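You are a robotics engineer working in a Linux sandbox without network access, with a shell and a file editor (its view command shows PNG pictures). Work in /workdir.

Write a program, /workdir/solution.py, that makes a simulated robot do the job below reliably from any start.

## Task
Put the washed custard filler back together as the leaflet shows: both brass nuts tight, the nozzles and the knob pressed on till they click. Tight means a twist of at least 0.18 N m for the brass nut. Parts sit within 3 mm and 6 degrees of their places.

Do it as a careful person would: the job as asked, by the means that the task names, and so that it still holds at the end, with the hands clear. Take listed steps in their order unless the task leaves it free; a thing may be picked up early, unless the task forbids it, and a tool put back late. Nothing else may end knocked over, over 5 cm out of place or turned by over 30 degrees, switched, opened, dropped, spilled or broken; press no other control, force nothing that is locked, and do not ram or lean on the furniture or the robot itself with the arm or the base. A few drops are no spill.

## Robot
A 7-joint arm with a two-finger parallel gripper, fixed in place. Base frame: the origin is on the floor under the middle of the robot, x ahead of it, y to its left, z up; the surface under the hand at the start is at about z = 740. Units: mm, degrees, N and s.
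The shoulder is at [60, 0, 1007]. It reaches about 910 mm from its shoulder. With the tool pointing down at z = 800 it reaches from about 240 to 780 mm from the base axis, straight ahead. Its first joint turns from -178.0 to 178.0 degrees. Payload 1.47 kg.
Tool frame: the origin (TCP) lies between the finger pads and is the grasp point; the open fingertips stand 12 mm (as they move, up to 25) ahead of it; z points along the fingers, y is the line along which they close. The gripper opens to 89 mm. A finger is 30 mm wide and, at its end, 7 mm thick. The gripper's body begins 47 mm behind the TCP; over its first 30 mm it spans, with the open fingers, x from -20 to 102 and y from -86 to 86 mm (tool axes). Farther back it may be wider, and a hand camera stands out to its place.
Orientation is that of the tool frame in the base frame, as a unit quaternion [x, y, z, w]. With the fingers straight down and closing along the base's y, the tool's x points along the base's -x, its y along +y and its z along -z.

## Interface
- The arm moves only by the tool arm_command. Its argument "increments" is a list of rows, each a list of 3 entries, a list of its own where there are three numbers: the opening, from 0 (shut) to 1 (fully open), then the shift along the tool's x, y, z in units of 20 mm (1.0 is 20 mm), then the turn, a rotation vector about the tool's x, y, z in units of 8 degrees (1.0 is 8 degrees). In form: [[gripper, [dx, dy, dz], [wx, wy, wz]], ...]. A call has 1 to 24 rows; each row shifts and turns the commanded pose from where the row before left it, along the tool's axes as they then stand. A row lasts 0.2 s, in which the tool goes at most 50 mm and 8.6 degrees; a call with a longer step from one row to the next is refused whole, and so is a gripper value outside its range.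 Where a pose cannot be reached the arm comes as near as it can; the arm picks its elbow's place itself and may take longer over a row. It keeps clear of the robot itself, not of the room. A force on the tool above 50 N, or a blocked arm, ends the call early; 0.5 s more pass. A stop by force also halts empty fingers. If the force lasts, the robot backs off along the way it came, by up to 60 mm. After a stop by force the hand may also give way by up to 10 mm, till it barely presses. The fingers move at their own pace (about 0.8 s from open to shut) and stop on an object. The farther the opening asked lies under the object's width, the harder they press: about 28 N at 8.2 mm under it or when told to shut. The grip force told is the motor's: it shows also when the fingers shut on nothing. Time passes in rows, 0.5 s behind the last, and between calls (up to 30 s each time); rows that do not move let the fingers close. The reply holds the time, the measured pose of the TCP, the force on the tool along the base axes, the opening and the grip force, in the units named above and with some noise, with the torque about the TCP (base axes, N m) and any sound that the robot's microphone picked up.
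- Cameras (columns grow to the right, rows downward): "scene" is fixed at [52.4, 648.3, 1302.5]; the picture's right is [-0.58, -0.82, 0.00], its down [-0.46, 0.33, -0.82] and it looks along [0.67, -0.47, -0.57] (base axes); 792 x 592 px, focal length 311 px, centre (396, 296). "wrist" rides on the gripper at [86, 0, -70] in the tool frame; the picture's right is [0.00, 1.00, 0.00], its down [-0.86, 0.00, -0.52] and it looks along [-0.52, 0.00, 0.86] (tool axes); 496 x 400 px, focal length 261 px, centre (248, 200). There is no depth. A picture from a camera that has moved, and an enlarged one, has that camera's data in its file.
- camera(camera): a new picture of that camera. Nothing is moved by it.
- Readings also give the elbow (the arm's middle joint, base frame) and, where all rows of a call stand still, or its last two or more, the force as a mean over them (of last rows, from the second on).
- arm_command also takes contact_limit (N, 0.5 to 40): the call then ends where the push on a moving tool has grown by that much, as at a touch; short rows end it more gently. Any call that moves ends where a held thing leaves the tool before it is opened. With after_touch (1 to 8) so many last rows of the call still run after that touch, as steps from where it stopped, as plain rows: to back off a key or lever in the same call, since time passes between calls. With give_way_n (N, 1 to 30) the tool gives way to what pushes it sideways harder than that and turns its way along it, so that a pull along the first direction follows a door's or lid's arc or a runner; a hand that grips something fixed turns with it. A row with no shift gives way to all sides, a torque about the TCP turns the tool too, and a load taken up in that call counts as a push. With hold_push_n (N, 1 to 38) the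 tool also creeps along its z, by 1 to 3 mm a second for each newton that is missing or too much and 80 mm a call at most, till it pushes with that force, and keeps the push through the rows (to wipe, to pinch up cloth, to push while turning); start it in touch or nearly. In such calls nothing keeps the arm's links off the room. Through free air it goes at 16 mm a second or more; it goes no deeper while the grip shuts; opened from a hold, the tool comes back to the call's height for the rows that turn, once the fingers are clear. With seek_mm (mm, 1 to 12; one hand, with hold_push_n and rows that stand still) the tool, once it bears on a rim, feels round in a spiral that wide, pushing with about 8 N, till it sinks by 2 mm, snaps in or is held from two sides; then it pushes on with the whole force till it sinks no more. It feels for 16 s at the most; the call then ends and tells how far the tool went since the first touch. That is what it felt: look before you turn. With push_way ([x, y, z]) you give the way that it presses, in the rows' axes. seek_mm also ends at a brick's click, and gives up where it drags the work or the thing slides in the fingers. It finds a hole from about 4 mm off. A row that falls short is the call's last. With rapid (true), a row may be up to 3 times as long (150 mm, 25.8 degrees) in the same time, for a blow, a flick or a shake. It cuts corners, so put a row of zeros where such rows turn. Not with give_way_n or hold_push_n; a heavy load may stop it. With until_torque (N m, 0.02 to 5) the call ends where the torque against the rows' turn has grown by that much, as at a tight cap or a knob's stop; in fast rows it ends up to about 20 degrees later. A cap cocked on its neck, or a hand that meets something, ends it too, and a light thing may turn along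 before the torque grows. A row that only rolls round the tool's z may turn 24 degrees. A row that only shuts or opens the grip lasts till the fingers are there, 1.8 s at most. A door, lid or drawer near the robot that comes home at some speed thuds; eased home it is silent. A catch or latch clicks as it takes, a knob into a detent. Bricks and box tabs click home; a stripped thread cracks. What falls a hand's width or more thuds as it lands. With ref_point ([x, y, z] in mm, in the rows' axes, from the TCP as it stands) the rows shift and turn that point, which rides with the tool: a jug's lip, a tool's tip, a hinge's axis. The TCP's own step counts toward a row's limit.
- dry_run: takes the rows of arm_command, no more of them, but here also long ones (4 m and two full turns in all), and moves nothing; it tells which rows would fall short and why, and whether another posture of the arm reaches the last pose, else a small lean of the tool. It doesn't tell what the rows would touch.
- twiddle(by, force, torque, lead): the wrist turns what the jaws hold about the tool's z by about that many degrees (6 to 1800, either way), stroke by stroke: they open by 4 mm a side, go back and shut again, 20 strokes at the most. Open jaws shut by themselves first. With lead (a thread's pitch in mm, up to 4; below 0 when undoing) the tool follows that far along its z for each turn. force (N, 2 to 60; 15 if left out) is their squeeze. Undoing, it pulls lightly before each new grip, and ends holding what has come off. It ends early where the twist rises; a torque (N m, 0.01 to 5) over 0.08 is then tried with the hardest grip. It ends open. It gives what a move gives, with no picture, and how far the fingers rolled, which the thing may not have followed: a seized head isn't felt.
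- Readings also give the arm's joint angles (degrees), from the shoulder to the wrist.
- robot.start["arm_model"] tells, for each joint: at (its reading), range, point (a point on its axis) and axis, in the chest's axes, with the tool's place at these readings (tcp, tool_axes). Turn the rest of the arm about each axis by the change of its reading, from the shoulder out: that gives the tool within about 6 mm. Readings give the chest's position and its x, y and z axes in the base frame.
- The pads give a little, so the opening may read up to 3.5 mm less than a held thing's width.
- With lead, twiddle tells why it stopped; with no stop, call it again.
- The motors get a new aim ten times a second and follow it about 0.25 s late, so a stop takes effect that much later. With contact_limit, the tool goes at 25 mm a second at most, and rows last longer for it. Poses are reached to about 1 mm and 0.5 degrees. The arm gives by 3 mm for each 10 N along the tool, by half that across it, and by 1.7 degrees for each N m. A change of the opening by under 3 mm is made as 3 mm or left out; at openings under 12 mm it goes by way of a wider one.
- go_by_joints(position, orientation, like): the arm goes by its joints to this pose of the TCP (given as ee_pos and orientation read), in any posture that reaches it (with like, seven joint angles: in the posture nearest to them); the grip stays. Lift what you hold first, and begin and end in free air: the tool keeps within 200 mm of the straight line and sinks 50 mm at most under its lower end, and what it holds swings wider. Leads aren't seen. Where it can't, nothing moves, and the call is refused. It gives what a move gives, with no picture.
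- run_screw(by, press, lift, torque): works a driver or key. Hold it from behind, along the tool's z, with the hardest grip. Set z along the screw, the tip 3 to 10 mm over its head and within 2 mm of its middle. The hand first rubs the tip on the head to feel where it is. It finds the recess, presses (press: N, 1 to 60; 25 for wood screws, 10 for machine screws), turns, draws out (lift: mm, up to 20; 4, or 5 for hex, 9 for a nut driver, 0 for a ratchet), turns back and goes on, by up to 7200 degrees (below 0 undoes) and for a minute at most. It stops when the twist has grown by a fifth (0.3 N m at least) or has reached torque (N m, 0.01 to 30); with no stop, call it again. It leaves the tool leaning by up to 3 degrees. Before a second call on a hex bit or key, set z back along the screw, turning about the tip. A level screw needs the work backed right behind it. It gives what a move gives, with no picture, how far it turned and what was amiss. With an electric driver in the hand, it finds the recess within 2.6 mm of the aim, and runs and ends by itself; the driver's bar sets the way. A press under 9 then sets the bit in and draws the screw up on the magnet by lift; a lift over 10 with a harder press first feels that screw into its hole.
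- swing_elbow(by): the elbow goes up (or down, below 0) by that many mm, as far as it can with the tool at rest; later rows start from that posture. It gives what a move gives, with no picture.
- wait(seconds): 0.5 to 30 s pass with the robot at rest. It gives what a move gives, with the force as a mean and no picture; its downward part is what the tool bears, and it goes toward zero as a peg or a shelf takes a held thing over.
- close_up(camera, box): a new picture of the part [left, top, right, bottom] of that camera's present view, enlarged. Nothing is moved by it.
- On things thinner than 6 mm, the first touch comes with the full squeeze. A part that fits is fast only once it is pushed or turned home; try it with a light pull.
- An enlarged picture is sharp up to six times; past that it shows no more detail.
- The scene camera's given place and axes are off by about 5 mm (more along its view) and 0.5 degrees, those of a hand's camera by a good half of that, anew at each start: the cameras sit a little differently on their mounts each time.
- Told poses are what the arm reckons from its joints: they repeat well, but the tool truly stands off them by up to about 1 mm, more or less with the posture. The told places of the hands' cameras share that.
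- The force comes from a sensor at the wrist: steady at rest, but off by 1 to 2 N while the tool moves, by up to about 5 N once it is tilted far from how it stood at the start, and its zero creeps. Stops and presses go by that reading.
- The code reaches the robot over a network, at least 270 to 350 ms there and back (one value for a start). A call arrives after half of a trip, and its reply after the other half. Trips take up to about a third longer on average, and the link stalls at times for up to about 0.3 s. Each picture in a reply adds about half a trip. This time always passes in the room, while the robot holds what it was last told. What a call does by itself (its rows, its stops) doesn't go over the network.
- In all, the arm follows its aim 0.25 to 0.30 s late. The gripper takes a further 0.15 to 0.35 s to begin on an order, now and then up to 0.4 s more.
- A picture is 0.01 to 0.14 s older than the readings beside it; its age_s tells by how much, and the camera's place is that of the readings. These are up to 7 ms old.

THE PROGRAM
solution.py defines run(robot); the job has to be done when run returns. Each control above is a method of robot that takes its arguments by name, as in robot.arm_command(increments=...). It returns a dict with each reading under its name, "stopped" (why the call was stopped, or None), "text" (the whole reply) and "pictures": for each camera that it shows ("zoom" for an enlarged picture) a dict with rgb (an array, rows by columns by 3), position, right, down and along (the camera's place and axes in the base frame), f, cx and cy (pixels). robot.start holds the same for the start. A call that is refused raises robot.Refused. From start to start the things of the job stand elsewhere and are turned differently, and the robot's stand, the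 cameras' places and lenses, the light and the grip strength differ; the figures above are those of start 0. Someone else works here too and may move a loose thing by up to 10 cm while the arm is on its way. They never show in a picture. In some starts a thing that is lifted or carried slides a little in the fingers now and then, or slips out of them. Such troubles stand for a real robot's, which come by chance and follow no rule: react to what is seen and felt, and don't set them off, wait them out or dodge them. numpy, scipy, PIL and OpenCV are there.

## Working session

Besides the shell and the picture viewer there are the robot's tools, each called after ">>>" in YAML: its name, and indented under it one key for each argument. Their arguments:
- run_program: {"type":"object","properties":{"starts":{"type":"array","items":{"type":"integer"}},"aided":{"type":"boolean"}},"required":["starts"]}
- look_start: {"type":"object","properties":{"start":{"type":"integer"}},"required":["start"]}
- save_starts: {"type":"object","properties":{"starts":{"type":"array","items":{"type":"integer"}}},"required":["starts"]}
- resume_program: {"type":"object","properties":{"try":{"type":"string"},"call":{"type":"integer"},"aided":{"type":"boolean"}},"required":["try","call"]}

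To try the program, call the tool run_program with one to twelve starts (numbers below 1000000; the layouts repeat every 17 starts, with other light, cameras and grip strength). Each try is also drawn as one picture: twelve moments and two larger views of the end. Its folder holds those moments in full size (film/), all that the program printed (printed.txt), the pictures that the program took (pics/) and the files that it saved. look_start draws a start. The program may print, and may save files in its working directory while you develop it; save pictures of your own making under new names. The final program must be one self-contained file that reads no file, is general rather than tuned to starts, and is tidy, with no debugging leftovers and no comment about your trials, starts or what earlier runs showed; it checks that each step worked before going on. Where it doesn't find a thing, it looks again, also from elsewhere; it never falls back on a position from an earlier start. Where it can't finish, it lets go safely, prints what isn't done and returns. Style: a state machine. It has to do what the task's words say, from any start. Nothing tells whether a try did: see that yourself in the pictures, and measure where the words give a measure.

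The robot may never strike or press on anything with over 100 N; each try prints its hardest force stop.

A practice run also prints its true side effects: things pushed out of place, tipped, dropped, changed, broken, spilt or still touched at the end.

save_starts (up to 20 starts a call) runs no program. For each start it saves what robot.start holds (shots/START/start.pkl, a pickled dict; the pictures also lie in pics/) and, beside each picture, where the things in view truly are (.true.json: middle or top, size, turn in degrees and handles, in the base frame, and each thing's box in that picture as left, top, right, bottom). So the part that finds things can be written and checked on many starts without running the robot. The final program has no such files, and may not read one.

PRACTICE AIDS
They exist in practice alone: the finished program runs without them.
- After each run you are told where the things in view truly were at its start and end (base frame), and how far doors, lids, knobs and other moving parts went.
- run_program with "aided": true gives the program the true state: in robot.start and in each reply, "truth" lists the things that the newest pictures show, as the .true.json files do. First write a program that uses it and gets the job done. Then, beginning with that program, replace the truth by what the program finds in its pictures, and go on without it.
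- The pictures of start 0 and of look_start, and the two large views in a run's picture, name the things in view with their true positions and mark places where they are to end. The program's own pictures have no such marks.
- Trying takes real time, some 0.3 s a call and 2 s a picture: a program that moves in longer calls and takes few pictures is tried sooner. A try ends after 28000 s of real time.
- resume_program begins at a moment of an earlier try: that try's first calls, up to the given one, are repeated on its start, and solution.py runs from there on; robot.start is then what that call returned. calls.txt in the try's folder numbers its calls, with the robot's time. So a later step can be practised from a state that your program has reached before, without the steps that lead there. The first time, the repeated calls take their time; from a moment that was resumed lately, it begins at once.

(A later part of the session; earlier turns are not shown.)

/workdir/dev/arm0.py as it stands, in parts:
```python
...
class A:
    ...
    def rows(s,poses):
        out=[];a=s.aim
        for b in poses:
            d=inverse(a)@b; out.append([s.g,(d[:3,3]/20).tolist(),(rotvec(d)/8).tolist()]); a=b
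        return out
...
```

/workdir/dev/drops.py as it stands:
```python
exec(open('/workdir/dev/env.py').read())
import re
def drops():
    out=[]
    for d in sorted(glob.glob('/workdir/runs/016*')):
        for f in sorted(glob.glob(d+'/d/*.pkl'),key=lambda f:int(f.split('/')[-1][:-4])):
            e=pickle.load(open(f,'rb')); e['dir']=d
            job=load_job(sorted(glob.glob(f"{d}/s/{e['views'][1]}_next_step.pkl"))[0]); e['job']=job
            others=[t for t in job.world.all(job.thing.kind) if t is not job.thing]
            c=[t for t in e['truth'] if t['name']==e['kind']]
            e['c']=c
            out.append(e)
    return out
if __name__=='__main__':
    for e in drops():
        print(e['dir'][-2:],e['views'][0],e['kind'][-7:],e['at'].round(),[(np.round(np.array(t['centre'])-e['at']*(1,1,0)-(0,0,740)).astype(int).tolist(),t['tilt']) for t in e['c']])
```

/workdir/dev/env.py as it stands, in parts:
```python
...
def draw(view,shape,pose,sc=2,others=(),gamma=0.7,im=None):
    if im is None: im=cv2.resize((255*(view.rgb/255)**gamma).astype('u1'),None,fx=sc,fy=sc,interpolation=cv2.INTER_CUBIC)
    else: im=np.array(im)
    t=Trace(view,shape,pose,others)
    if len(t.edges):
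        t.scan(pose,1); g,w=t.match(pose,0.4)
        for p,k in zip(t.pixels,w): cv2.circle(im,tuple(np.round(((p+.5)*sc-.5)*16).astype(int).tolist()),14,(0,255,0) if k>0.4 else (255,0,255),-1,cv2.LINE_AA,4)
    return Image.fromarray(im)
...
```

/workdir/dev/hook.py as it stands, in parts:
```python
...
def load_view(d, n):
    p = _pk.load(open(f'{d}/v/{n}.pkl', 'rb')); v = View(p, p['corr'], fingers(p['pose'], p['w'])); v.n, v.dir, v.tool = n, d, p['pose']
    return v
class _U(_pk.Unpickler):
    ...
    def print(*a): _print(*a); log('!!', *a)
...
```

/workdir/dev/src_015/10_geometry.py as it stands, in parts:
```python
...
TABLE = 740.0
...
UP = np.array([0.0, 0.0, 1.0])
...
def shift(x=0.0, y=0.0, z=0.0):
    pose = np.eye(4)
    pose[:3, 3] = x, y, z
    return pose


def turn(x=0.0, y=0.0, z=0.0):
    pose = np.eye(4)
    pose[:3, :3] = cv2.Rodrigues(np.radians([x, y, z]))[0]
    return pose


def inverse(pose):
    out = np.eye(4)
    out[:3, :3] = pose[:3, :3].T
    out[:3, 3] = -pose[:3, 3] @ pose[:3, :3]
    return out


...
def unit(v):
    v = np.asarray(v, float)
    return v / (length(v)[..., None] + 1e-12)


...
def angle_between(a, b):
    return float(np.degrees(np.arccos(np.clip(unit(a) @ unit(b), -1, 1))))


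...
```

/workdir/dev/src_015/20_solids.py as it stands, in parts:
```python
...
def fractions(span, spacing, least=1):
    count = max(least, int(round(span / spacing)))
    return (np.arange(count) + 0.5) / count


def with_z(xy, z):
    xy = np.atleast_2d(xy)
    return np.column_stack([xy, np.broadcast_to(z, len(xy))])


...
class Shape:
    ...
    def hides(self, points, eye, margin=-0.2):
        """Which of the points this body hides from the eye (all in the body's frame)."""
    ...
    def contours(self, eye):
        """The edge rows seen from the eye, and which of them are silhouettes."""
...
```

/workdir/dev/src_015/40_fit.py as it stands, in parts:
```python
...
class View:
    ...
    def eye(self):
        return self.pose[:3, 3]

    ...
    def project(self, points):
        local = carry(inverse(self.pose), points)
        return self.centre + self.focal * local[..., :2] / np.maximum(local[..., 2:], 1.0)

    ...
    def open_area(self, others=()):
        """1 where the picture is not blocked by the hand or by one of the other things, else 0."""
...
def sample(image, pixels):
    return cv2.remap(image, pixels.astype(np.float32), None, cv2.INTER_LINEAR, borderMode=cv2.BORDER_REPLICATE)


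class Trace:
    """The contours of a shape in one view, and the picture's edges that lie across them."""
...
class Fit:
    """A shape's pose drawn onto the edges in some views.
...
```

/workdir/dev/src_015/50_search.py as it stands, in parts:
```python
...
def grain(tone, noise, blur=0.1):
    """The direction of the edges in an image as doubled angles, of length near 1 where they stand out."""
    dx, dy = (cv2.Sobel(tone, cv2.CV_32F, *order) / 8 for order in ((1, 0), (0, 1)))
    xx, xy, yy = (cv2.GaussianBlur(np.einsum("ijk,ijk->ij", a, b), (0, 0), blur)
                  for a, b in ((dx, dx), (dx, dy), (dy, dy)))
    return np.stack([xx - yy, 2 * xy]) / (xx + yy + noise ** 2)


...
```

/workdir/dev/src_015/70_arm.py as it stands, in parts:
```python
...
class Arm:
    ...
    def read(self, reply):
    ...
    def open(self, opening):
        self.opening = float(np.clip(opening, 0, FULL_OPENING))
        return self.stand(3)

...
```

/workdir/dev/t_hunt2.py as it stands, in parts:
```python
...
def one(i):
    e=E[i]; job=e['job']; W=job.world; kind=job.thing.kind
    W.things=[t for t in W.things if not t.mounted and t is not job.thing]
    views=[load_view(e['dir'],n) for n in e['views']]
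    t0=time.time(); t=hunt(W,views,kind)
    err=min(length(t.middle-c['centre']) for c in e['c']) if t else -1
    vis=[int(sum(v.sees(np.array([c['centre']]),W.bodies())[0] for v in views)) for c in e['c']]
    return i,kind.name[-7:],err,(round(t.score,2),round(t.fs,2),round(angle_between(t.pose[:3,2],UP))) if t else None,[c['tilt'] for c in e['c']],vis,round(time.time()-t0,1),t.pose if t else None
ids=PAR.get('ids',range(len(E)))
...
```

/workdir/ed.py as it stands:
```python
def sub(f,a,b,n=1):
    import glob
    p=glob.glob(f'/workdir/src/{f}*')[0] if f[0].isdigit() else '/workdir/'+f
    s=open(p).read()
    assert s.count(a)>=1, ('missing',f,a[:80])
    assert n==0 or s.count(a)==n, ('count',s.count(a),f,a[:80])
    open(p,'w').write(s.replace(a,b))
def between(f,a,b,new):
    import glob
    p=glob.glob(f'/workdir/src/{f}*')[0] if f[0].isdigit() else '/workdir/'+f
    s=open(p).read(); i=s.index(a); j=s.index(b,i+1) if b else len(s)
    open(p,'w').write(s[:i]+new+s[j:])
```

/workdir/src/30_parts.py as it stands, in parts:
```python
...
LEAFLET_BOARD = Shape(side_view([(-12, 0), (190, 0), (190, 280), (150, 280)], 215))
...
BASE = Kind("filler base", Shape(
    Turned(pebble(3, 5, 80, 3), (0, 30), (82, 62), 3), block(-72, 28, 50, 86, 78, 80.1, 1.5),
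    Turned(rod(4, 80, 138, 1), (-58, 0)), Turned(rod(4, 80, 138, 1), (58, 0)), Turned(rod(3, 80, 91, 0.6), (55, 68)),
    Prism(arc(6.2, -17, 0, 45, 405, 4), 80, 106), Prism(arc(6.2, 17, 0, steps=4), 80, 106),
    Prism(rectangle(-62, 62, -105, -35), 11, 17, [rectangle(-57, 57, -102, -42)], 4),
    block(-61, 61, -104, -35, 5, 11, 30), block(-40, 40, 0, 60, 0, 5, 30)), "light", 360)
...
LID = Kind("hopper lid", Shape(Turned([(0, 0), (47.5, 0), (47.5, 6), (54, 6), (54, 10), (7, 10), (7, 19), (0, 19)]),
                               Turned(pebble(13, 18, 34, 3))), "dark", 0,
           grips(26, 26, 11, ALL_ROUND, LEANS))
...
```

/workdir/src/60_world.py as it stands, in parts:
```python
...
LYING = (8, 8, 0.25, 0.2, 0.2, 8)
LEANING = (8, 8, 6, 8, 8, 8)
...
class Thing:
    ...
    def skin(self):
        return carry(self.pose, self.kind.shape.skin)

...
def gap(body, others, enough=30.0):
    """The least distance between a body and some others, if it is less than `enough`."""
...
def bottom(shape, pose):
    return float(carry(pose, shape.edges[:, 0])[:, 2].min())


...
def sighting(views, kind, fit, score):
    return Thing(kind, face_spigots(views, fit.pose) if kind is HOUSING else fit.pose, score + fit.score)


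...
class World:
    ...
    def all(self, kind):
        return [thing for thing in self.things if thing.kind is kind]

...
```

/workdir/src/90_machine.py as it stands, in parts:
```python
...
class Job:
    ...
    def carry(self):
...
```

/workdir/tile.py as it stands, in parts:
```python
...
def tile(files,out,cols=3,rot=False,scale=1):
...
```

View /tmp/a.png

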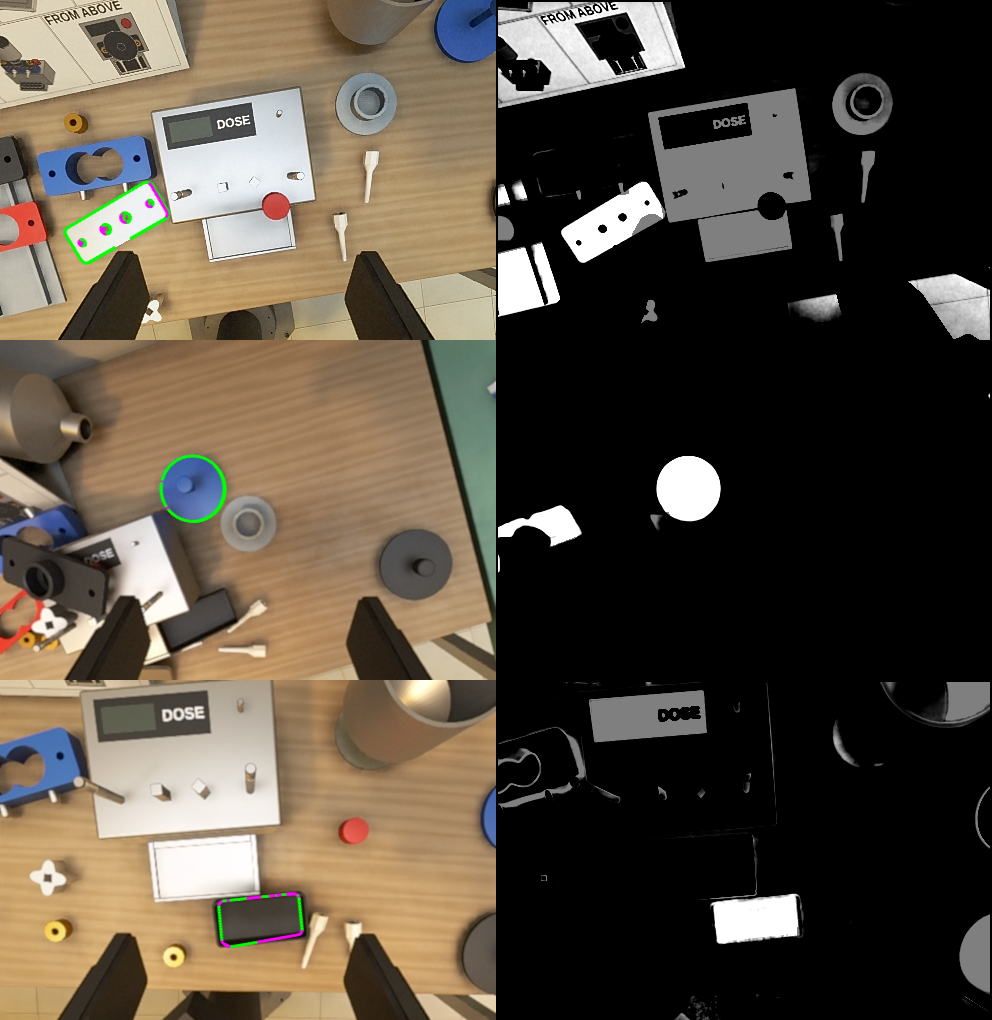

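```bash
cd /workdir && export OMP_NUM_THREADS=1 OPENBLAS_NUM_THREADS=1; cat > dev/hunt_new.py <<'E'
def sphere(count):
    """Directions spread evenly all round."""
    z, angle = 1 - 2 * fractions(count, 1), np.pi * (3 - np.sqrt(5)) * np.arange(count)
    return with_z(np.sqrt(1 - z * z)[:, None] * np.stack([np.cos(angle), np.sin(angle)], axis=1), z)


def spaced(rows, count):
    return rows[np.int32(fractions(count, 1) * len(rows))]


class Swarm:
    """Searches a few views for a thing in any pose: many random poses are rated, and the best ones climb uphill."""
    SIDES, POINTS = sphere(120), 64

    def __init__(self, views, kind, floor, others):
        self.views, self.kind, self.floor = views, kind, floor
        shape, outlines, counts = kind.shape, [], []
        for side in self.SIDES:
            edges, silhouette = shape.contours(shape.middle + 350 * side)
            lines, rim = spaced(edges, self.POINTS), edges[silhouette]
            out = unit(np.cross(rim[:, 1], side))
            out *= 2.5 * np.sign(np.sum(out * (rim[:, 2] + rim[:, 3]), axis=1))[:, None]
            bare = ~shape.hides(rim[:, 0] + out - 2 * shape.radius * side, 1e4 * side)
            rim, out = spaced(rim[bare, 0], self.POINTS // 2), spaced(out[bare], self.POINTS // 2)
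            outlines.append(np.vstack([lines[:, 0], lines[:, 0] + lines[:, 1], rim - out, rim + out]))
            counts.append(len(edges))
        self.outlines, self.richness = np.float32(outlines - shape.middle), (counts / np.mean(counts)) ** PAR['r']
        self.hull = shape.skin[np.unique(np.argmax(self.SIDES @ shape.skin.T, axis=1))] - shape.middle
        self.fields = []
        for view in views:
            fresh = view.open_area()
            colour = view.colour(kind.colour) * (fresh + view.open_area(others)) / 2
            for other in others:
                for pixel in view.project(carry(other[1], Trace(view, *other).edges[:, 0])):
                    cv2.circle(fresh, np.int32(pixel + 0.5).tolist(), 2, PAR['k'], -1)
            self.fields.append(np.dstack([*grain(view.tone, 4.0, 1.0) * fresh, colour]))

    def blurred(self, blur):
        """The fields blurred by so many mm, with the edges kept about as strong."""
        gain = max(1, blur / PAR['g'])
        return [cv2.GaussianBlur(field, (0, 0), blur * view.focal / (view.eye[2] - TABLE)) * np.float32([gain, gain, 1])
                for view, field in zip(self.views, self.fields)]

    def rate(self, places, turns, fields):
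        scores, count = np.zeros(len(places)), self.POINTS
        for view, field in zip(self.views, fields):
            sides = np.argmax(((view.eye - places)[:, None] @ turns)[:, 0] @ self.SIDES.T, axis=1)
            local = self.outlines[sides] @ np.float32(turns.transpose(0, 2, 1) @ view.pose[:3, :3])
            local += np.float32(carry(inverse(view.pose), places))[:, None]
            pixels = np.float32(view.centre) + local[..., :2] * (view.focal / np.maximum(local[..., 2:], 1))
            u, v = np.moveaxis(pixels[:, count:2 * count] - pixels[:, :count], 2, 0)
            edges, colours = sample(field, pixels[:, :count]), sample(field, pixels[:, 2 * count:])[..., 2]
            agreement = (edges[..., 0] * (v * v - u * u) - edges[..., 1] * 2 * u * v) / (u * u + v * v + 1e-4)
            scores += agreement.mean(axis=1) * self.richness[sides]
            scores += PAR['ci'] * colours[:, :count // 2].mean(axis=1) - PAR['co'] * colours[:, count // 2:].mean(axis=1)
        sunk = self.floor - places[:, 2] - (turns[:, 2] @ self.hull.T).min(axis=1)
        return scores / len(self.views) - np.maximum(sunk - 2, 0) / 30

    def scatter(self, room, fields, random, count=10000):
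        """Random poses: near the points of `room` that show the colour, and half of them lying about level."""
        odds = np.prod([sample(field, view.project(room))[..., 2].ravel() + 1e-3 for view, field in zip(self.views, fields)],
                       axis=0, dtype=float) ** (PAR['pow'] / len(self.views))
        places = room.reshape(-1, 3)[random.choice(len(odds), count, p=odds / odds.sum())] + random.normal(0, 3, (count, 3))
        turns = Rotation.from_quat(random.normal(size=(count, 4))).as_matrix()
        level = np.array([(turn(z=yaw) @ rest)[:3, :3] for rest in self.kind.rests for yaw in range(0, 360, 3)])
        turns[::2] = Rotation.from_rotvec(random.normal(0, 0.2, (count // 2, 3))).as_matrix() @ random.choice(level, count // 2)
        places[:, 2] = np.maximum(places[:, 2], self.floor - (turns[:, 2] @ self.hull.T).min(axis=1))
        return places, turns

    def search(self, room):
        """The likeliest poses with the middle near one of the points of `room`, as (score, pose) with the best first."""
        shape, random = self.kind.shape, np.random.default_rng(PAR['seed'])
        blur = 1 + shape.radius / PAR['b']
        room = room[:len(room) // 50 * 50].reshape(50, -1, 3)
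        places, turns = self.scatter(room, self.blurred(shape.radius / 3), random, PAR['n'])
        fields = self.blurred(blur)
        scores = np.concatenate([self.rate(*batch, fields) for batch in zip(np.split(places, 20), np.split(turns, 20))])
        for keep, share in ((1000, 1), (600, 0.8), (400, 0.6), (200, 0.45), (100, 0.3), (50, 0.2), (25, 0.15)):
            order = np.argsort(-scores)
            niches = np.round(np.hstack([places / (10 + shape.radius / 3), 2 * turns[:, :, 2]]))[order]
            best = order[np.sort(np.unique(niches, axis=0, return_index=True)[1])[:keep]]
            places, turns, fields = places[best], turns[best], self.blurred(share * blur)
            for _ in range(PAR['it']):
                step = (share * blur + 0.3) * random.normal(size=(2, len(best), 12, 3)) * np.linspace(0, 1.4, 12)[:, None]
                places = (places[:, None] + step[0] * (1, 1, 1.5)).reshape(-1, 3)
                turns = Rotation.from_rotvec(step[1].reshape(-1, 3) * (2, 2, 1) / shape.radius).as_matrix() @ turns.repeat(12, axis=0)
                scores = self.rate(places, turns, fields)
                best = scores.reshape(-1, 12).argmax(axis=1) + 12 * np.arange(len(best))
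                places, turns, scores = places[best], turns[best], scores[best]
        poses = np.tile(np.eye(4), (len(places), 1, 1))
        poses[:, :3, :3], poses[:, :3, 3] = turns, places - turns @ shape.middle
        return [(scores[i], poses[i]) for i in np.argsort(-scores)]


def room(self, shape, others):
    """Points at which the middle of a thing could come to rest: on the table or on other things."""
    step = 5 + shape.radius / 10
    points = np.stack(np.meshgrid(np.arange(-500, 500, step), np.arange(-275, 275, step), np.arange(2, 290, step)), axis=-1)
    points = carry(self.table, points.reshape(-1, 3))
    distance = points[:, 2] - self.floor
    for other, pose in others:
        local = carry(inverse(pose), points)
        near = np.all((local > other.low - shape.radius) & (local < other.high + shape.radius), axis=1)
        distance[near] = np.minimum(distance[near], other.distance(local[near]))
    points = points[(distance > 0) & (distance < 8 + 0.75 * shape.radius)]
    return points[LEAFLET_BOARD.distance(carry(inverse(self.leaflet[1]), points)) > 0]


def hunt(self, views, kind):
    shape, found = kind.shape, []
    others = [thing.body for thing in self.things if kind is not BASE or not (thing.kind is BASE or thing.mounted)]
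    firm = [self.leaflet] + [t.body for t in self.things if t.mounted or t.kind in (BASE, kind)]
    hits = Swarm(views, kind, self.floor, [self.leaflet] + others).search(room(self, shape, [*others, *self.supports]))
    for score, pose in hits[:10]:
        fit = Fit(views, shape, pose, LEANING, 4, others)
        touch = min(bottom(shape, fit.pose) - self.floor, gap((shape, fit.pose), firm))
        if PAR.get('v'): print('    ', round(score, 2), round(fit.score, 2), carry(fit.pose, shape.middle).round(), round(angle_between(fit.pose[:3, 2], UP)), round(touch, 1))
        if fit.score > 0.25 and -6 < touch:
            t = sighting(views, kind, fit, score * PAR['w']); t.fs = fit.score
            found.append(t)
    return max(found, key=lambda thing: thing.score, default=None)
PAR = dict(ci=0.4, co=0.2, pow=3, n=100000, b=15, g=2, r=0.5, k=0.3, it=4, seed=0, w=2)
E
sed -i 's/(round(t.score,2),round(t.fs,2)/(round(float(t.score-t.fs)\/PAR["w"],2),round(t.fs,2)/' dev/t_hunt2.py; python3 dev/t_hunt2.py all=1 | awk '{printf "%s; ", $0} NR%2==0{print ""}' | sed -E 's/ [0-9.]+; /; /g'
```

```text
0 se knob 3.2 (1.13, 0.91, 1) [0] [2]; 1 ip tray 2.7 (0.99, 0.82, 10) [13] [2]; 
2 r plate 133.6 (0.84, 0.59, 107) [34] [2]; 3 e rotor 124.7 (0.86, 0.49, 87) [90, 0] [2, 1]; 
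4 housing 1.3 (0.97, 0.69, 4) [90] [2]; 5  gasket 1.4 (1.17, 0.67, 30) [31] [2]; 
6 p cover 0.6 (1.1, 0.61, 1) [0] [2]; 7 ass nut 1.4 (1.08, 0.72, 5) [0, 0] [2, 1]; 
8 ass nut 1.7 (1.18, 0.64, 168) [0, 0] [2, 2]; 9  nozzle 0.9 (1.03, 0.67, 96) [96, 96] [2, 2]; 
10 hopper 198.0 (0.78, 0.45, 79) [90] [2]; 11 r plate 1.4 (1.11, 0.68, 15) [16] [2]; 
12 per lid 5.0 (1.21, 0.7, 177) [180] [2]; 13 se knob 2.5 (1.03, 0.88, 2) [0] [2]; 
14 ip tray 795.3 (0.53, 0.43, 92) [90] [2]; 15 r plate 4.4 (1.17, 0.82, 1) [180] [2]; 
16 e rotor 5.3 (1.04, 0.57, 163) [0, 0] [2, 1]; 17 e rotor 429.4 (0.8, 0.51, 117) [180, 0] [0, 0]; 
18 housing 1.7 (0.96, 0.71, 174) [83] [2]; 19  gasket 1.0 (1.06, 0.75, 159) [22] [2]; 
20 p cover 1.1 (1.01, 0.6, 30) [31] [2]; 21 ass nut 307.5 (0.65, 0.51, 53) [0, 0] [2, 0]; 
22  nozzle 2.8 (0.88, 0.59, 97) [96, 96] [0, 2]; 23  nozzle 2.1 (1.04, 0.62, 98) [96, 96] [2, 1]; 
24 hopper 5.7 (0.9, 0.51, 6) [0] [2]; 25 r plate 3.5 (0.98, 0.69, 12) [13] [2]; 
26 per lid 2.8 (1.05, 0.79, 1) [0] [2]; 27 se knob 1.9 (0.99, 0.54, 4) [0] [2]; 
28 ip tray 4.2 (1.07, 0.62, 10) [12] [2]; 29 r plate 274.7 (0.8, 0.61, 73) [159] [2]; 
30 e rotor 289.5 (0.74, 0.55, 46) [0, 0] [2, 0]; 31 e rotor 2.7 (0.72, 0.66, 3) [0, 180] [1, 2]; 
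32 housing -1 None [64] [2]; 33  gasket 0.9 (1.18, 0.75, 162) [16] [2]; 
34 p cover 1.6 (0.93, 0.55, 15) [16] [2]; 35 ass nut 4.8 (1.24, 0.67, 8) [0, 0] [2, 2]; 
36  nozzle 2.4 (0.87, 0.61, 79) [96, 77] [0, 2]; 37  nozzle 4.4 (0.92, 0.63, 99) [96, 96] [2, 2]; 
38 hopper 227.9 (0.69, 0.43, 110) [87] [2]; 39 r plate 5.0 (1.16, 0.76, 4) [0] [2]; 
40 per lid 317.1 (0.68, 0.56, 126) [16] [2]; 41 se knob 1.0 (1.26, 0.72, 3) [0] [2]; 
42 ip tray 3.5 (0.93, 0.73, 1) [0] [2]; 43 r plate 106.9 (0.83, 0.58, 109) [31] [2]; 
44 e rotor 3.8 (1.11, 0.64, 81) [0, 90] [1, 2]; 45 e rotor 3.2 (1.09, 0.62, 78) [90, 90] [2, 2]; 
46 housing 2.2 (0.97, 0.64, 3) [89] [2]; 47  gasket 1.5 (1.21, 0.69, 170) [8] [2]; 
48 p cover 1.5 (0.91, 0.53, 25) [25] [2]; 49 ass nut 1.6 (1.1, 0.67, 176) [0, 0] [0, 2]; 
50 ass nut 1.6 (1.13, 0.64, 1) [0, 0] [2, 2]; 51  nozzle 3.0 (0.64, 0.54, 84) [96, 88] [0, 2]; 
52 hopper 283.8 (0.55, 0.51, 85) [90] [2]; 53 r plate 3.7 (1.12, 0.7, 11) [13] [2]; 
54 per lid 12.1 (0.96, 0.32, 155) [180] [2]; good 41 55 time; 
```

```bash
cd /workdir && export OMP_NUM_THREADS=1 OPENBLAS_NUM_THREADS=1; cat > dev/t_hv.py <<'E'
__name__='x'
exec(open('/workdir/dev/drops.py').read())
E=drops(); ims=[]; res=pickle.load(open('/tmp/hunt_res.pkl','rb'))
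for i in eval(sys.argv[1]):
    e=E[i]; kind=e['job'].thing.kind; v=load_view(e['dir'],e['views'][0])
    im=np.array(draw(v,kind.shape,res[i][7] if res[i][7] is not None else shift(z=5000),1))
    for c in e['c']: cv2.drawMarker(im,v.project(np.array(c['centre'])).astype(int).tolist(),(0,255,255),0,8)
    ims.append(Image.fromarray(im[:340,48:448]))
W_,H=400,340; n=4
o=Image.new('RGB',(W_*n,H*((len(ims)+n-1)//n)))
for k,im in enumerate(ims): o.paste(im,(k%n*W_,k//n*H))
o.save('/tmp/a.png')
E
python3 dev/t_hv.py [2,3,10,21,29,30,32,38,40,43,52,54]
```

```text
(no output)
```

View /tmp/a.png

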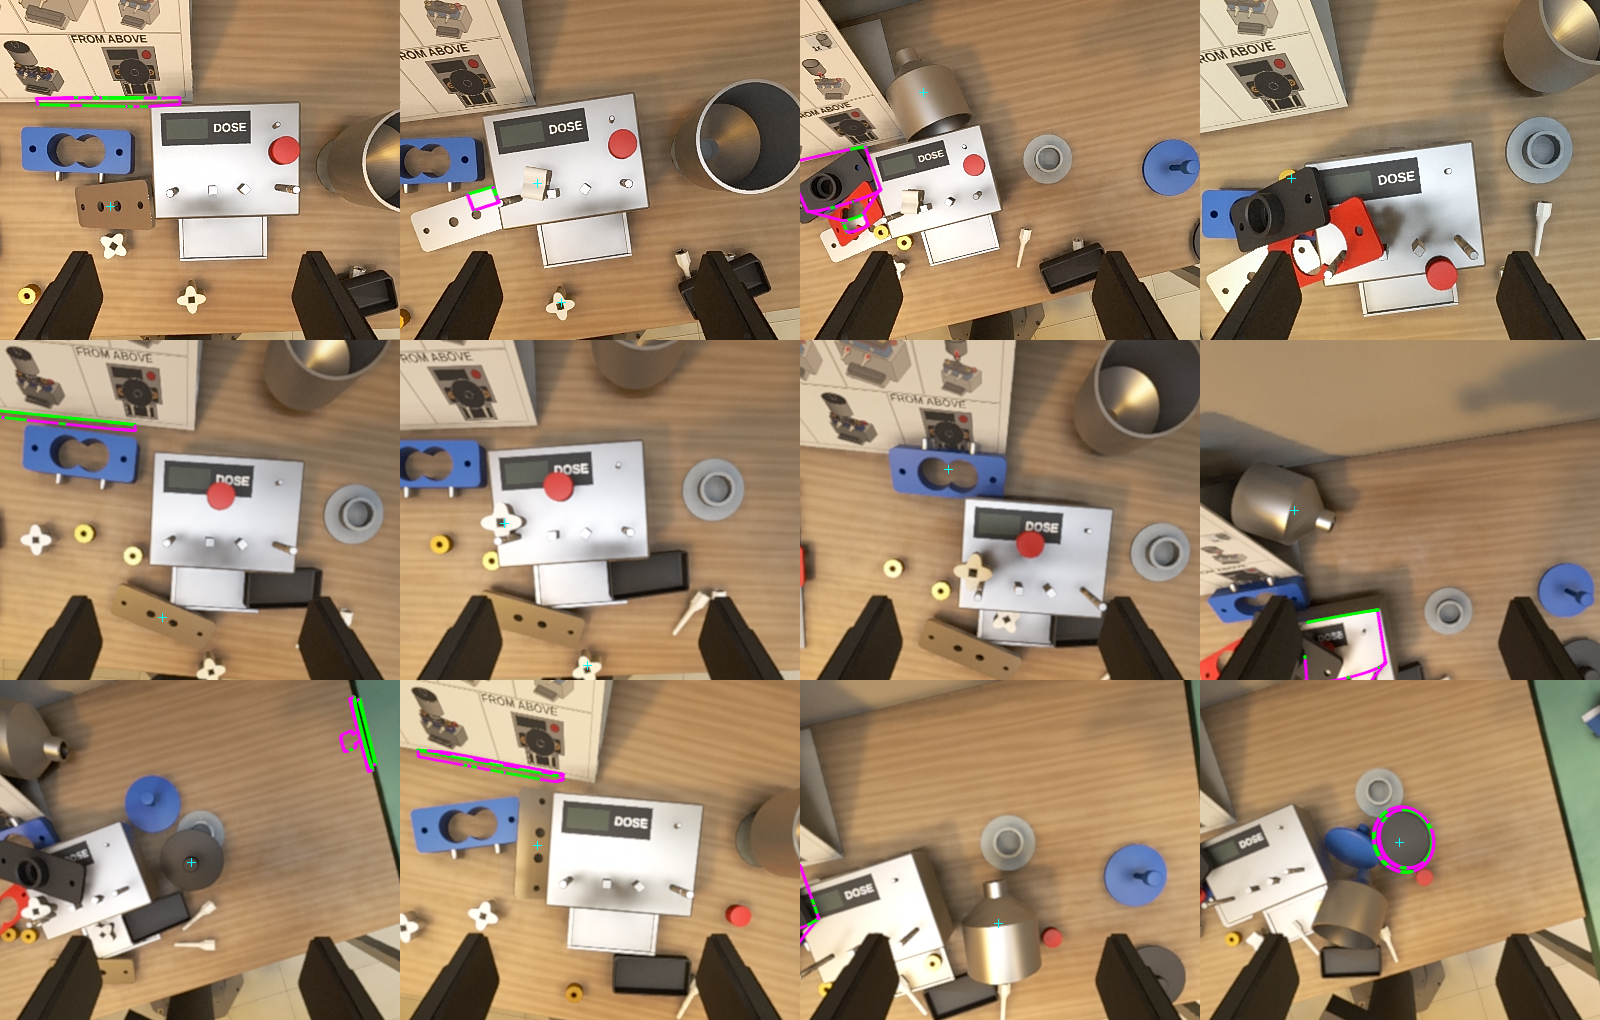

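```bash
cd /workdir && export OMP_NUM_THREADS=1 OPENBLAS_NUM_THREADS=1; cat > /tmp/e.py <<'E'
from ed import *
f='dev/hunt_new.py'
sub(f,'''            agreement = (edges[..., 0] * (v * v - u * u) - edges[..., 1] * 2 * u * v) / (u * u + v * v + 1e-4)
            scores += agreement.mean(axis=1) * self.richness[sides]
''','''            normals = np.stack([v * v - u * u, -2 * u * v]) / (u * u + v * v + 1e-4)
            agreement = edges[..., 0] * normals[0] + edges[..., 1] * normals[1]
            one_way = np.hypot(*np.mean(agreement * normals, axis=2))
            scores += (agreement.mean(axis=1) - PAR['l'] * one_way) * self.richness[sides]
''')
sub(f,'''grain(view.tone, 4.0, 1.0) * fresh, colour]))''','''edges, colour, colour + PAR['e'] * np.hypot(*edges) ** 2]))''')
sub(f,'''            self.fields.append(''','''            edges = grain(view.tone, PAR['nz'], 1.0) * fresh
            self.fields.append(''')
sub(f,'[gain, gain, 1]','[gain, gain, 1, 1]')
sub(f,'view.project(room))[..., 2]','view.project(room))[..., 3]')
sub(f,"seed=0,","seed=0, l=0.7, e=2, nz=3,")
sub(f,"firm = [self.leaflet] + [","firm = [")
E
PYTHONPATH=. python3 /tmp/e.py; python3 dev/t_hunt2.py | awk '{printf "%s; ", $0} NR%2==0{print ""}' | sed -E 's/ [0-9.]+; /; /g'; for p in nz=2 "ci=0.25 co=0.15" l=1 b=10 b=25 g=1.2 e=5; do echo $p $(python3 dev/t_hunt2.py $p | cut -d' ' -f1 | tr '\n' ' '); done
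```

```text
3 e rotor 81.2 (0.53, 0.34, 98) [90, 0] [2, 1]; 14 ip tray 803.3 (0.46, 0.63, 2) [90] [2]; 
17 e rotor 341.3 (0.53, 0.42, 97) [180, 0] [0, 0]; 29 r plate 305.3 (0.57, 0.32, 124) [159] [2]; 
32 housing 6.1 (0.7, 0.45, 170) [64] [2]; 40 per lid 116.9 (0.69, 0.28, 154) [16] [2]; 
42 ip tray 15.0 (0.61, 0.69, 154) [0] [2]; 51  nozzle 148.9 (0.52, 0.28, 108) [96, 88] [0, 2]; 
54 per lid 10.9 (0.96, 0.32, 156) [180] [2]; good 46 55 time; 
nz=2 2 14 17 29 32 43 51 54 good
ci=0.25 co=0.15 14 16 17 29 41 51 54 good
l=1 3 14 16 17 29 37 41 42 43 51 52 54 good
Still running in the background as job /tmp/bash_jobs.1000/628b15c1b292 (pid 4992).
```

```bash
sleep 330; cat /tmp/bash_jobs.1000/628b15c1b292/stdout | tail -4
```

```text
ci=0.25 co=0.15 14 16 17 29 41 51 54 good
l=1 3 14 16 17 29 37 41 42 43 51 52 54 good
b=10 3 14 17 29 41 43 51 54 good
b=25 2 3 14 17 29 40 43 51 54 good
```

```bash
cd /workdir && kill -- -$(cat /tmp/bash_jobs.1000/628b15c1b292/pid); cat > /tmp/d.py <<'E'
__name__='x'
exec(open('/workdir/dev/drops.py').read())
E=drops(); ims=[]
for i in (12,54):
    e=E[i]; c=np.array(e['c'][0]['centre']); 
    vs=[load_view(e['dir'],n) for n in e['views']]
    f=Fit(vs,LID.shape,shift(*c)@turn(x=180)@shift(z=-17),LYING,5); print(f.score)
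    for v in vs:
        p=v.project(c).astype(int)*3
        ims.append(draw(v,LID.shape,f.pose,3,gamma=0.5).crop((p[0]-190,p[1]-190,p[0]+190,p[1]+190)))
o=Image.new('RGB',(380*4,380))
for k,im in enumerate(ims): o.paste(im,(k*380,0))
o.save('/tmp/a.png')
E
python3 /tmp/d.py
```

```text
0.6697647302453102
0.3438854984189906
```

View /tmp/a.png

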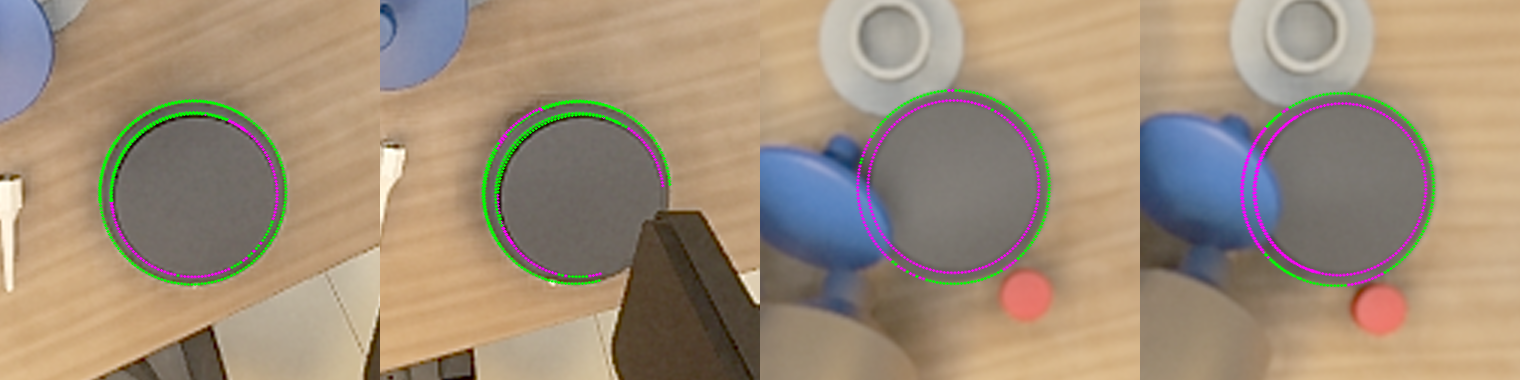

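```bash
cd /workdir && wc -l src/*.py && cat src/00* src/10* src/20* 2>/dev/null
```

```text
   92 src/10_geometry.py
  179 src/20_solids.py
  194 src/30_parts.py
  200 src/40_fit.py
  128 src/50_search.py
  159 src/60_world.py
  101 src/70_arm.py
  153 src/80_plan.py
  428 src/90_machine.py
 1634 total
import copy

import cv2
import numpy as np
from scipy.spatial import cKDTree
from scipy.spatial.transform import Rotation

TABLE = 740.0
SHOULDER = np.array([60.0, 0.0, 1007.0])
EYE = np.array([86.0, 0.0, -70.0])
FULL_OPENING = 88.9
LONGEST_STRETCH = 636.0
UP = np.array([0.0, 0.0, 1.0])


# ---------------------------------------------------------------- poses (4 x 4, mm and degrees)

def shift(x=0.0, y=0.0, z=0.0):
    pose = np.eye(4)
    pose[:3, 3] = x, y, z
    return pose


def turn(x=0.0, y=0.0, z=0.0):
    pose = np.eye(4)
    pose[:3, :3] = cv2.Rodrigues(np.radians([x, y, z]))[0]
    return pose


def inverse(pose):
    out = np.eye(4)
    out[:3, :3] = pose[:3, :3].T
    out[:3, 3] = -pose[:3, 3] @ pose[:3, :3]
    return out


def carry(pose, points):
    return np.asarray(points, float) @ pose[:3, :3].T + pose[:3, 3]


def rotvec(pose):
    return Rotation.from_matrix(pose[:3, :3]).as_rotvec(degrees=True)


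def length(v):
    return np.linalg.norm(v, axis=-1)


def unit(v):
    v = np.asarray(v, float)
    return v / (length(v)[..., None] + 1e-12)


def wrap(angle, period=360.0):
    return (angle + period / 2) % period - period / 2


def heading(v):
    return float(np.degrees(np.arctan2(v[1], v[0])))


def angle_between(a, b):
    return float(np.degrees(np.arccos(np.clip(unit(a) @ unit(b), -1, 1))))


def swing(a, b):
    """The shortest turn that takes direction a to direction b."""
    return turn(*unit(np.cross(a, b)) * angle_between(a, b))


def about(point, rotation):
    return shift(*point) @ rotation @ shift(*-np.asarray(point, float))


def blend(a, b, share):
    return shift(*share * (b - a)[:3, 3]) @ a @ turn(*share * rotvec(inverse(a) @ b))


def to_polar(pose):
    """A tool pose as bearing, radius, height, lean (two numbers) and roll, seen from the shoulder."""
    offset = pose[:3, 3] - SHOULDER
    local = turn(z=-heading(offset)) @ pose
    lean = swing(-UP, local[:3, 2])
    roll = heading((inverse(lean) @ local)[:3, 0])
    return np.array([heading(offset), length(offset[:2]), pose[2, 3], *rotvec(lean)[:2], roll])


def from_polar(polar):
    bearing, radius, height, lean_x, lean_y, roll = polar
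    return (shift(*SHOULDER[:2]) @ turn(z=bearing) @ shift(radius, 0, height)
            @ turn(lean_x, lean_y) @ turn(z=roll) @ turn(x=180))


# ---------------------------------------------------------------- solid models

def arc(radius, x=0.0, y=0.0, start=0.0, end=360.0, steps=48):
    angles = np.radians(np.linspace(start, end, steps, endpoint=abs(end - start) < 360))
    return np.stack([x + radius * np.cos(angles), y + radius * np.sin(angles)], axis=1)


def rectangle(x0, x1, y0, y1, corner=0.0, steps=7):
    corners = np.array([(x1, y1), (x0, y1), (x0, y0), (x1, y0)], float)
    if not corner:
        return corners
    centres = corners - corner * np.array([(1, 1), (-1, 1), (-1, -1), (1, -1)])
    return np.vstack([arc(corner, *c, 90 * i, 90 * i + 90, steps) for i, c in enumerate(centres)])


def side_normals(loop):
    sides = np.roll(loop, -1, axis=0) - loop
    return unit(np.stack([sides[:, 1], -sides[:, 0]], axis=1))


def walk(loop, spacing):
    """Evenly spaced points round a closed outline, with the outward normals."""
    sides = np.roll(loop, -1, axis=0) - loop
    ends = np.cumsum(length(sides))
    at = fractions(ends[-1], spacing, 12) * ends[-1]
    side = np.searchsorted(ends, at)
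    return loop[side] + sides[side] + unit(sides[side]) * (at - ends[side])[:, None], side_normals(loop)[side]


def fractions(span, spacing, least=1):
    count = max(least, int(round(span / spacing)))
    return (np.arange(count) + 0.5) / count


def with_z(xy, z):
    xy = np.atleast_2d(xy)
    return np.column_stack([xy, np.broadcast_to(z, len(xy))])


def edge_rows(points, tangents, normals_a, normals_b):
    return np.stack(np.broadcast_arrays(points, tangents, normals_a, normals_b), axis=1)


class Section:
    """Signed distance to a flat figure whose outline runs anticlockwise and whose holes run clockwise."""
    CELL, BORDER = 0.25, 20.0

    def __init__(self, loops):
        self.origin = loops[0].min(axis=0) - self.BORDER
        self.cells = np.ceil((np.ptp(loops[0], axis=0) + 2 * self.BORDER) / self.CELL).astype(int)
        inside = np.zeros(self.cells[::-1], np.uint8)
        cv2.fillPoly(inside, [np.round((p - self.origin) / self.CELL).astype(np.int32) for p in loops], 1)
        outward, inward = (cv2.distanceTransform(m, cv2.DIST_L2, 5) for m in (1 - inside, inside))
        self.field = (outward - inward + inside) * self.CELL

    def distance(self, xy):
        cell = (xy - self.origin) / self.CELL
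        within = np.clip(cell, 0, self.cells - 1)
        index = (within + 0.5).astype(int)
        return self.field[index[..., 1], index[..., 0]] + length(cell - within) * self.CELL


class Prism:
    """A flat figure drawn out along z. An edge row holds a point, the tangent and both face normals."""

    def __init__(self, outline, z0, z1, holes=(), spacing=2.0):
        loops = [np.asarray(outline, float)] + [hole[::-1] for hole in holes]
        self.section = Section(loops)
        self.low, self.high = np.append(loops[0].min(axis=0), z0), np.append(loops[0].max(axis=0), z1)
        rows = []
        for loop in loops:
            points, normals = walk(loop, spacing)
            normals = with_z(normals, 0)
            rows += [edge_rows(with_z(points, z), np.cross(UP, normals), normals, cap)
                     for z, cap in ((z0, -UP), (z1, UP))]
            faces = with_z(side_normals(loop), 0)
            rows += [edge_rows(with_z(loop, z0 + (z1 - z0) * f), UP, faces, np.roll(faces, 1, axis=0))
                     for f in fractions(z1 - z0, spacing)]
        self.edges = np.concatenate(rows)

    def distance(self, points):
        height = np.maximum(self.low[2] - points[..., 2], points[..., 2] - self.high[2])
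        return np.maximum(self.section.distance(points[..., :2]), height)


class Turned:
    """A (radius, z) profile swept round a vertical axis, or round a rectangular core of half sizes `core`."""

    def __init__(self, profile, centre=(0, 0), core=(0, 0), spacing=2.0):
        profile = np.asarray(profile, float)
        self.centre, self.core = np.array(centre, float), np.array(core, float)
        self.section = Section([np.where(profile[:, :1] > 0, profile, profile - (5, 0))])
        self.low = np.append(self.centre - self.core - profile[:, 0].max(), profile[:, 1].min())
        self.high = np.append(self.centre + self.core + profile[:, 0].max(), profile[:, 1].max())
        slopes = side_normals(profile)
        spokes, before, after = (arc(1, start=a, end=a + 360, steps=72) for a in (2.5, 0, 5))
        rows = []
        for i, (radius, z) in enumerate(profile):
            step = profile[(i + 1) % len(profile)] - profile[i]
            if radius > 0:
                (x0, y0), (x1, y1) = self.centre - self.core - radius, self.centre + self.core + radius
                points, out = walk(rectangle(x0, x1, y0, y1, radius, 25), spacing)
                faces = [with_z(out * s[0], s[1]) for s in (slopes[i - 1], slopes[i])]
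                rows.append(edge_rows(with_z(points, z), np.cross(UP, with_z(out, 0)), *faces))
            if radius > 0 and abs(step[1]) > 0.9:
                for f in fractions(length(step), spacing):
                    r, h = profile[i] + f * step
                    points = with_z(self.centre + np.sign(spokes) * self.core + spokes * r, h)
                    faces = [with_z(out * slopes[i, 0], slopes[i, 1]) for out in (before, after)]
                    rows.append(edge_rows(points, unit(with_z(spokes * step[0], step[1])), *faces))
        self.edges = np.concatenate(rows)

    def distance(self, points):
        radius = length(np.maximum(np.abs(points[..., :2] - self.centre) - self.core, 0))
        return self.section.distance(np.stack([radius, points[..., 2]], axis=-1))


class Moved:
    """A solid set at another pose."""

    def __init__(self, solid, pose):
        self.solid, self.back = solid, inverse(pose)
        self.edges = solid.edges @ pose[:3, :3].T
        self.edges[:, 0] += pose[:3, 3]
        corners = carry(pose, box_corners(solid))
        self.low, self.high = corners.min(axis=0), corners.max(axis=0)

    def distance(self, points):
        return self.solid.distance(carry(self.back, points))


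def box_corners(body):
    return np.stack(np.meshgrid(*zip(body.low, body.high)), axis=-1).reshape(-1, 3)


class Shape:
    """A rigid body made of solids."""

    def __init__(self, *solids):
        self.solids = solids
        self.low = np.min([s.low for s in solids], axis=0)
        self.high = np.max([s.high for s in solids], axis=0)
        self.middle = (self.low + self.high) / 2
        edges = np.concatenate([s.edges for s in solids])
        self.edges = edges[self.distance(edges[:, 0]) > -0.4]
        self.sharp = np.sum(self.edges[:, 2] * self.edges[:, 3], axis=1) < 0.85
        points = self.edges[:, 0]
        self.radius = length(points - self.middle).max()
        self.skin = points[np.unique(np.round(points / 5), axis=0, return_index=True)[1]]

    def distance(self, points):
        return np.min([s.distance(points) for s in self.solids], axis=0)

    def hides(self, points, eye, margin=-0.2):
        """Which of the points this body hides from the eye (all in the body's frame)."""
        hidden = np.zeros(len(points), bool)
        reach = length(eye - points)
        rays = unit(eye - points) + 1e-9
        for solid in self.solids:
            a, b = (solid.low - margin - points) / rays, (solid.high + margin - points) / rays
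            near = np.maximum(np.minimum(a, b).max(axis=1), 0.8)
            far = np.minimum(np.maximum(a, b).min(axis=1), reach)
            test = np.flatnonzero((near < far) & ~hidden)
            if len(test):
                span = (far - near)[test, None]
                along = near[test, None] + span * fractions(min(span.max(), 90), 1.5, 3)
                samples = points[test, None] + along[..., None] * rays[test, None]
                hidden[test] = solid.distance(samples).min(axis=1) < margin
        return hidden

    def contours(self, eye):
        """The edge rows seen from the eye, and which of them are silhouettes."""
        facing = np.einsum("nk,nfk->nf", eye - self.edges[:, 0], self.edges[:, 2:]) > 0
        silhouette = facing[:, 0] != facing[:, 1]
        index = np.flatnonzero(silhouette | (self.sharp & facing[:, 0]))
        index = index[~self.hides(self.edges[index, 0], eye)]
        return self.edges[index], silhouette[index]
```

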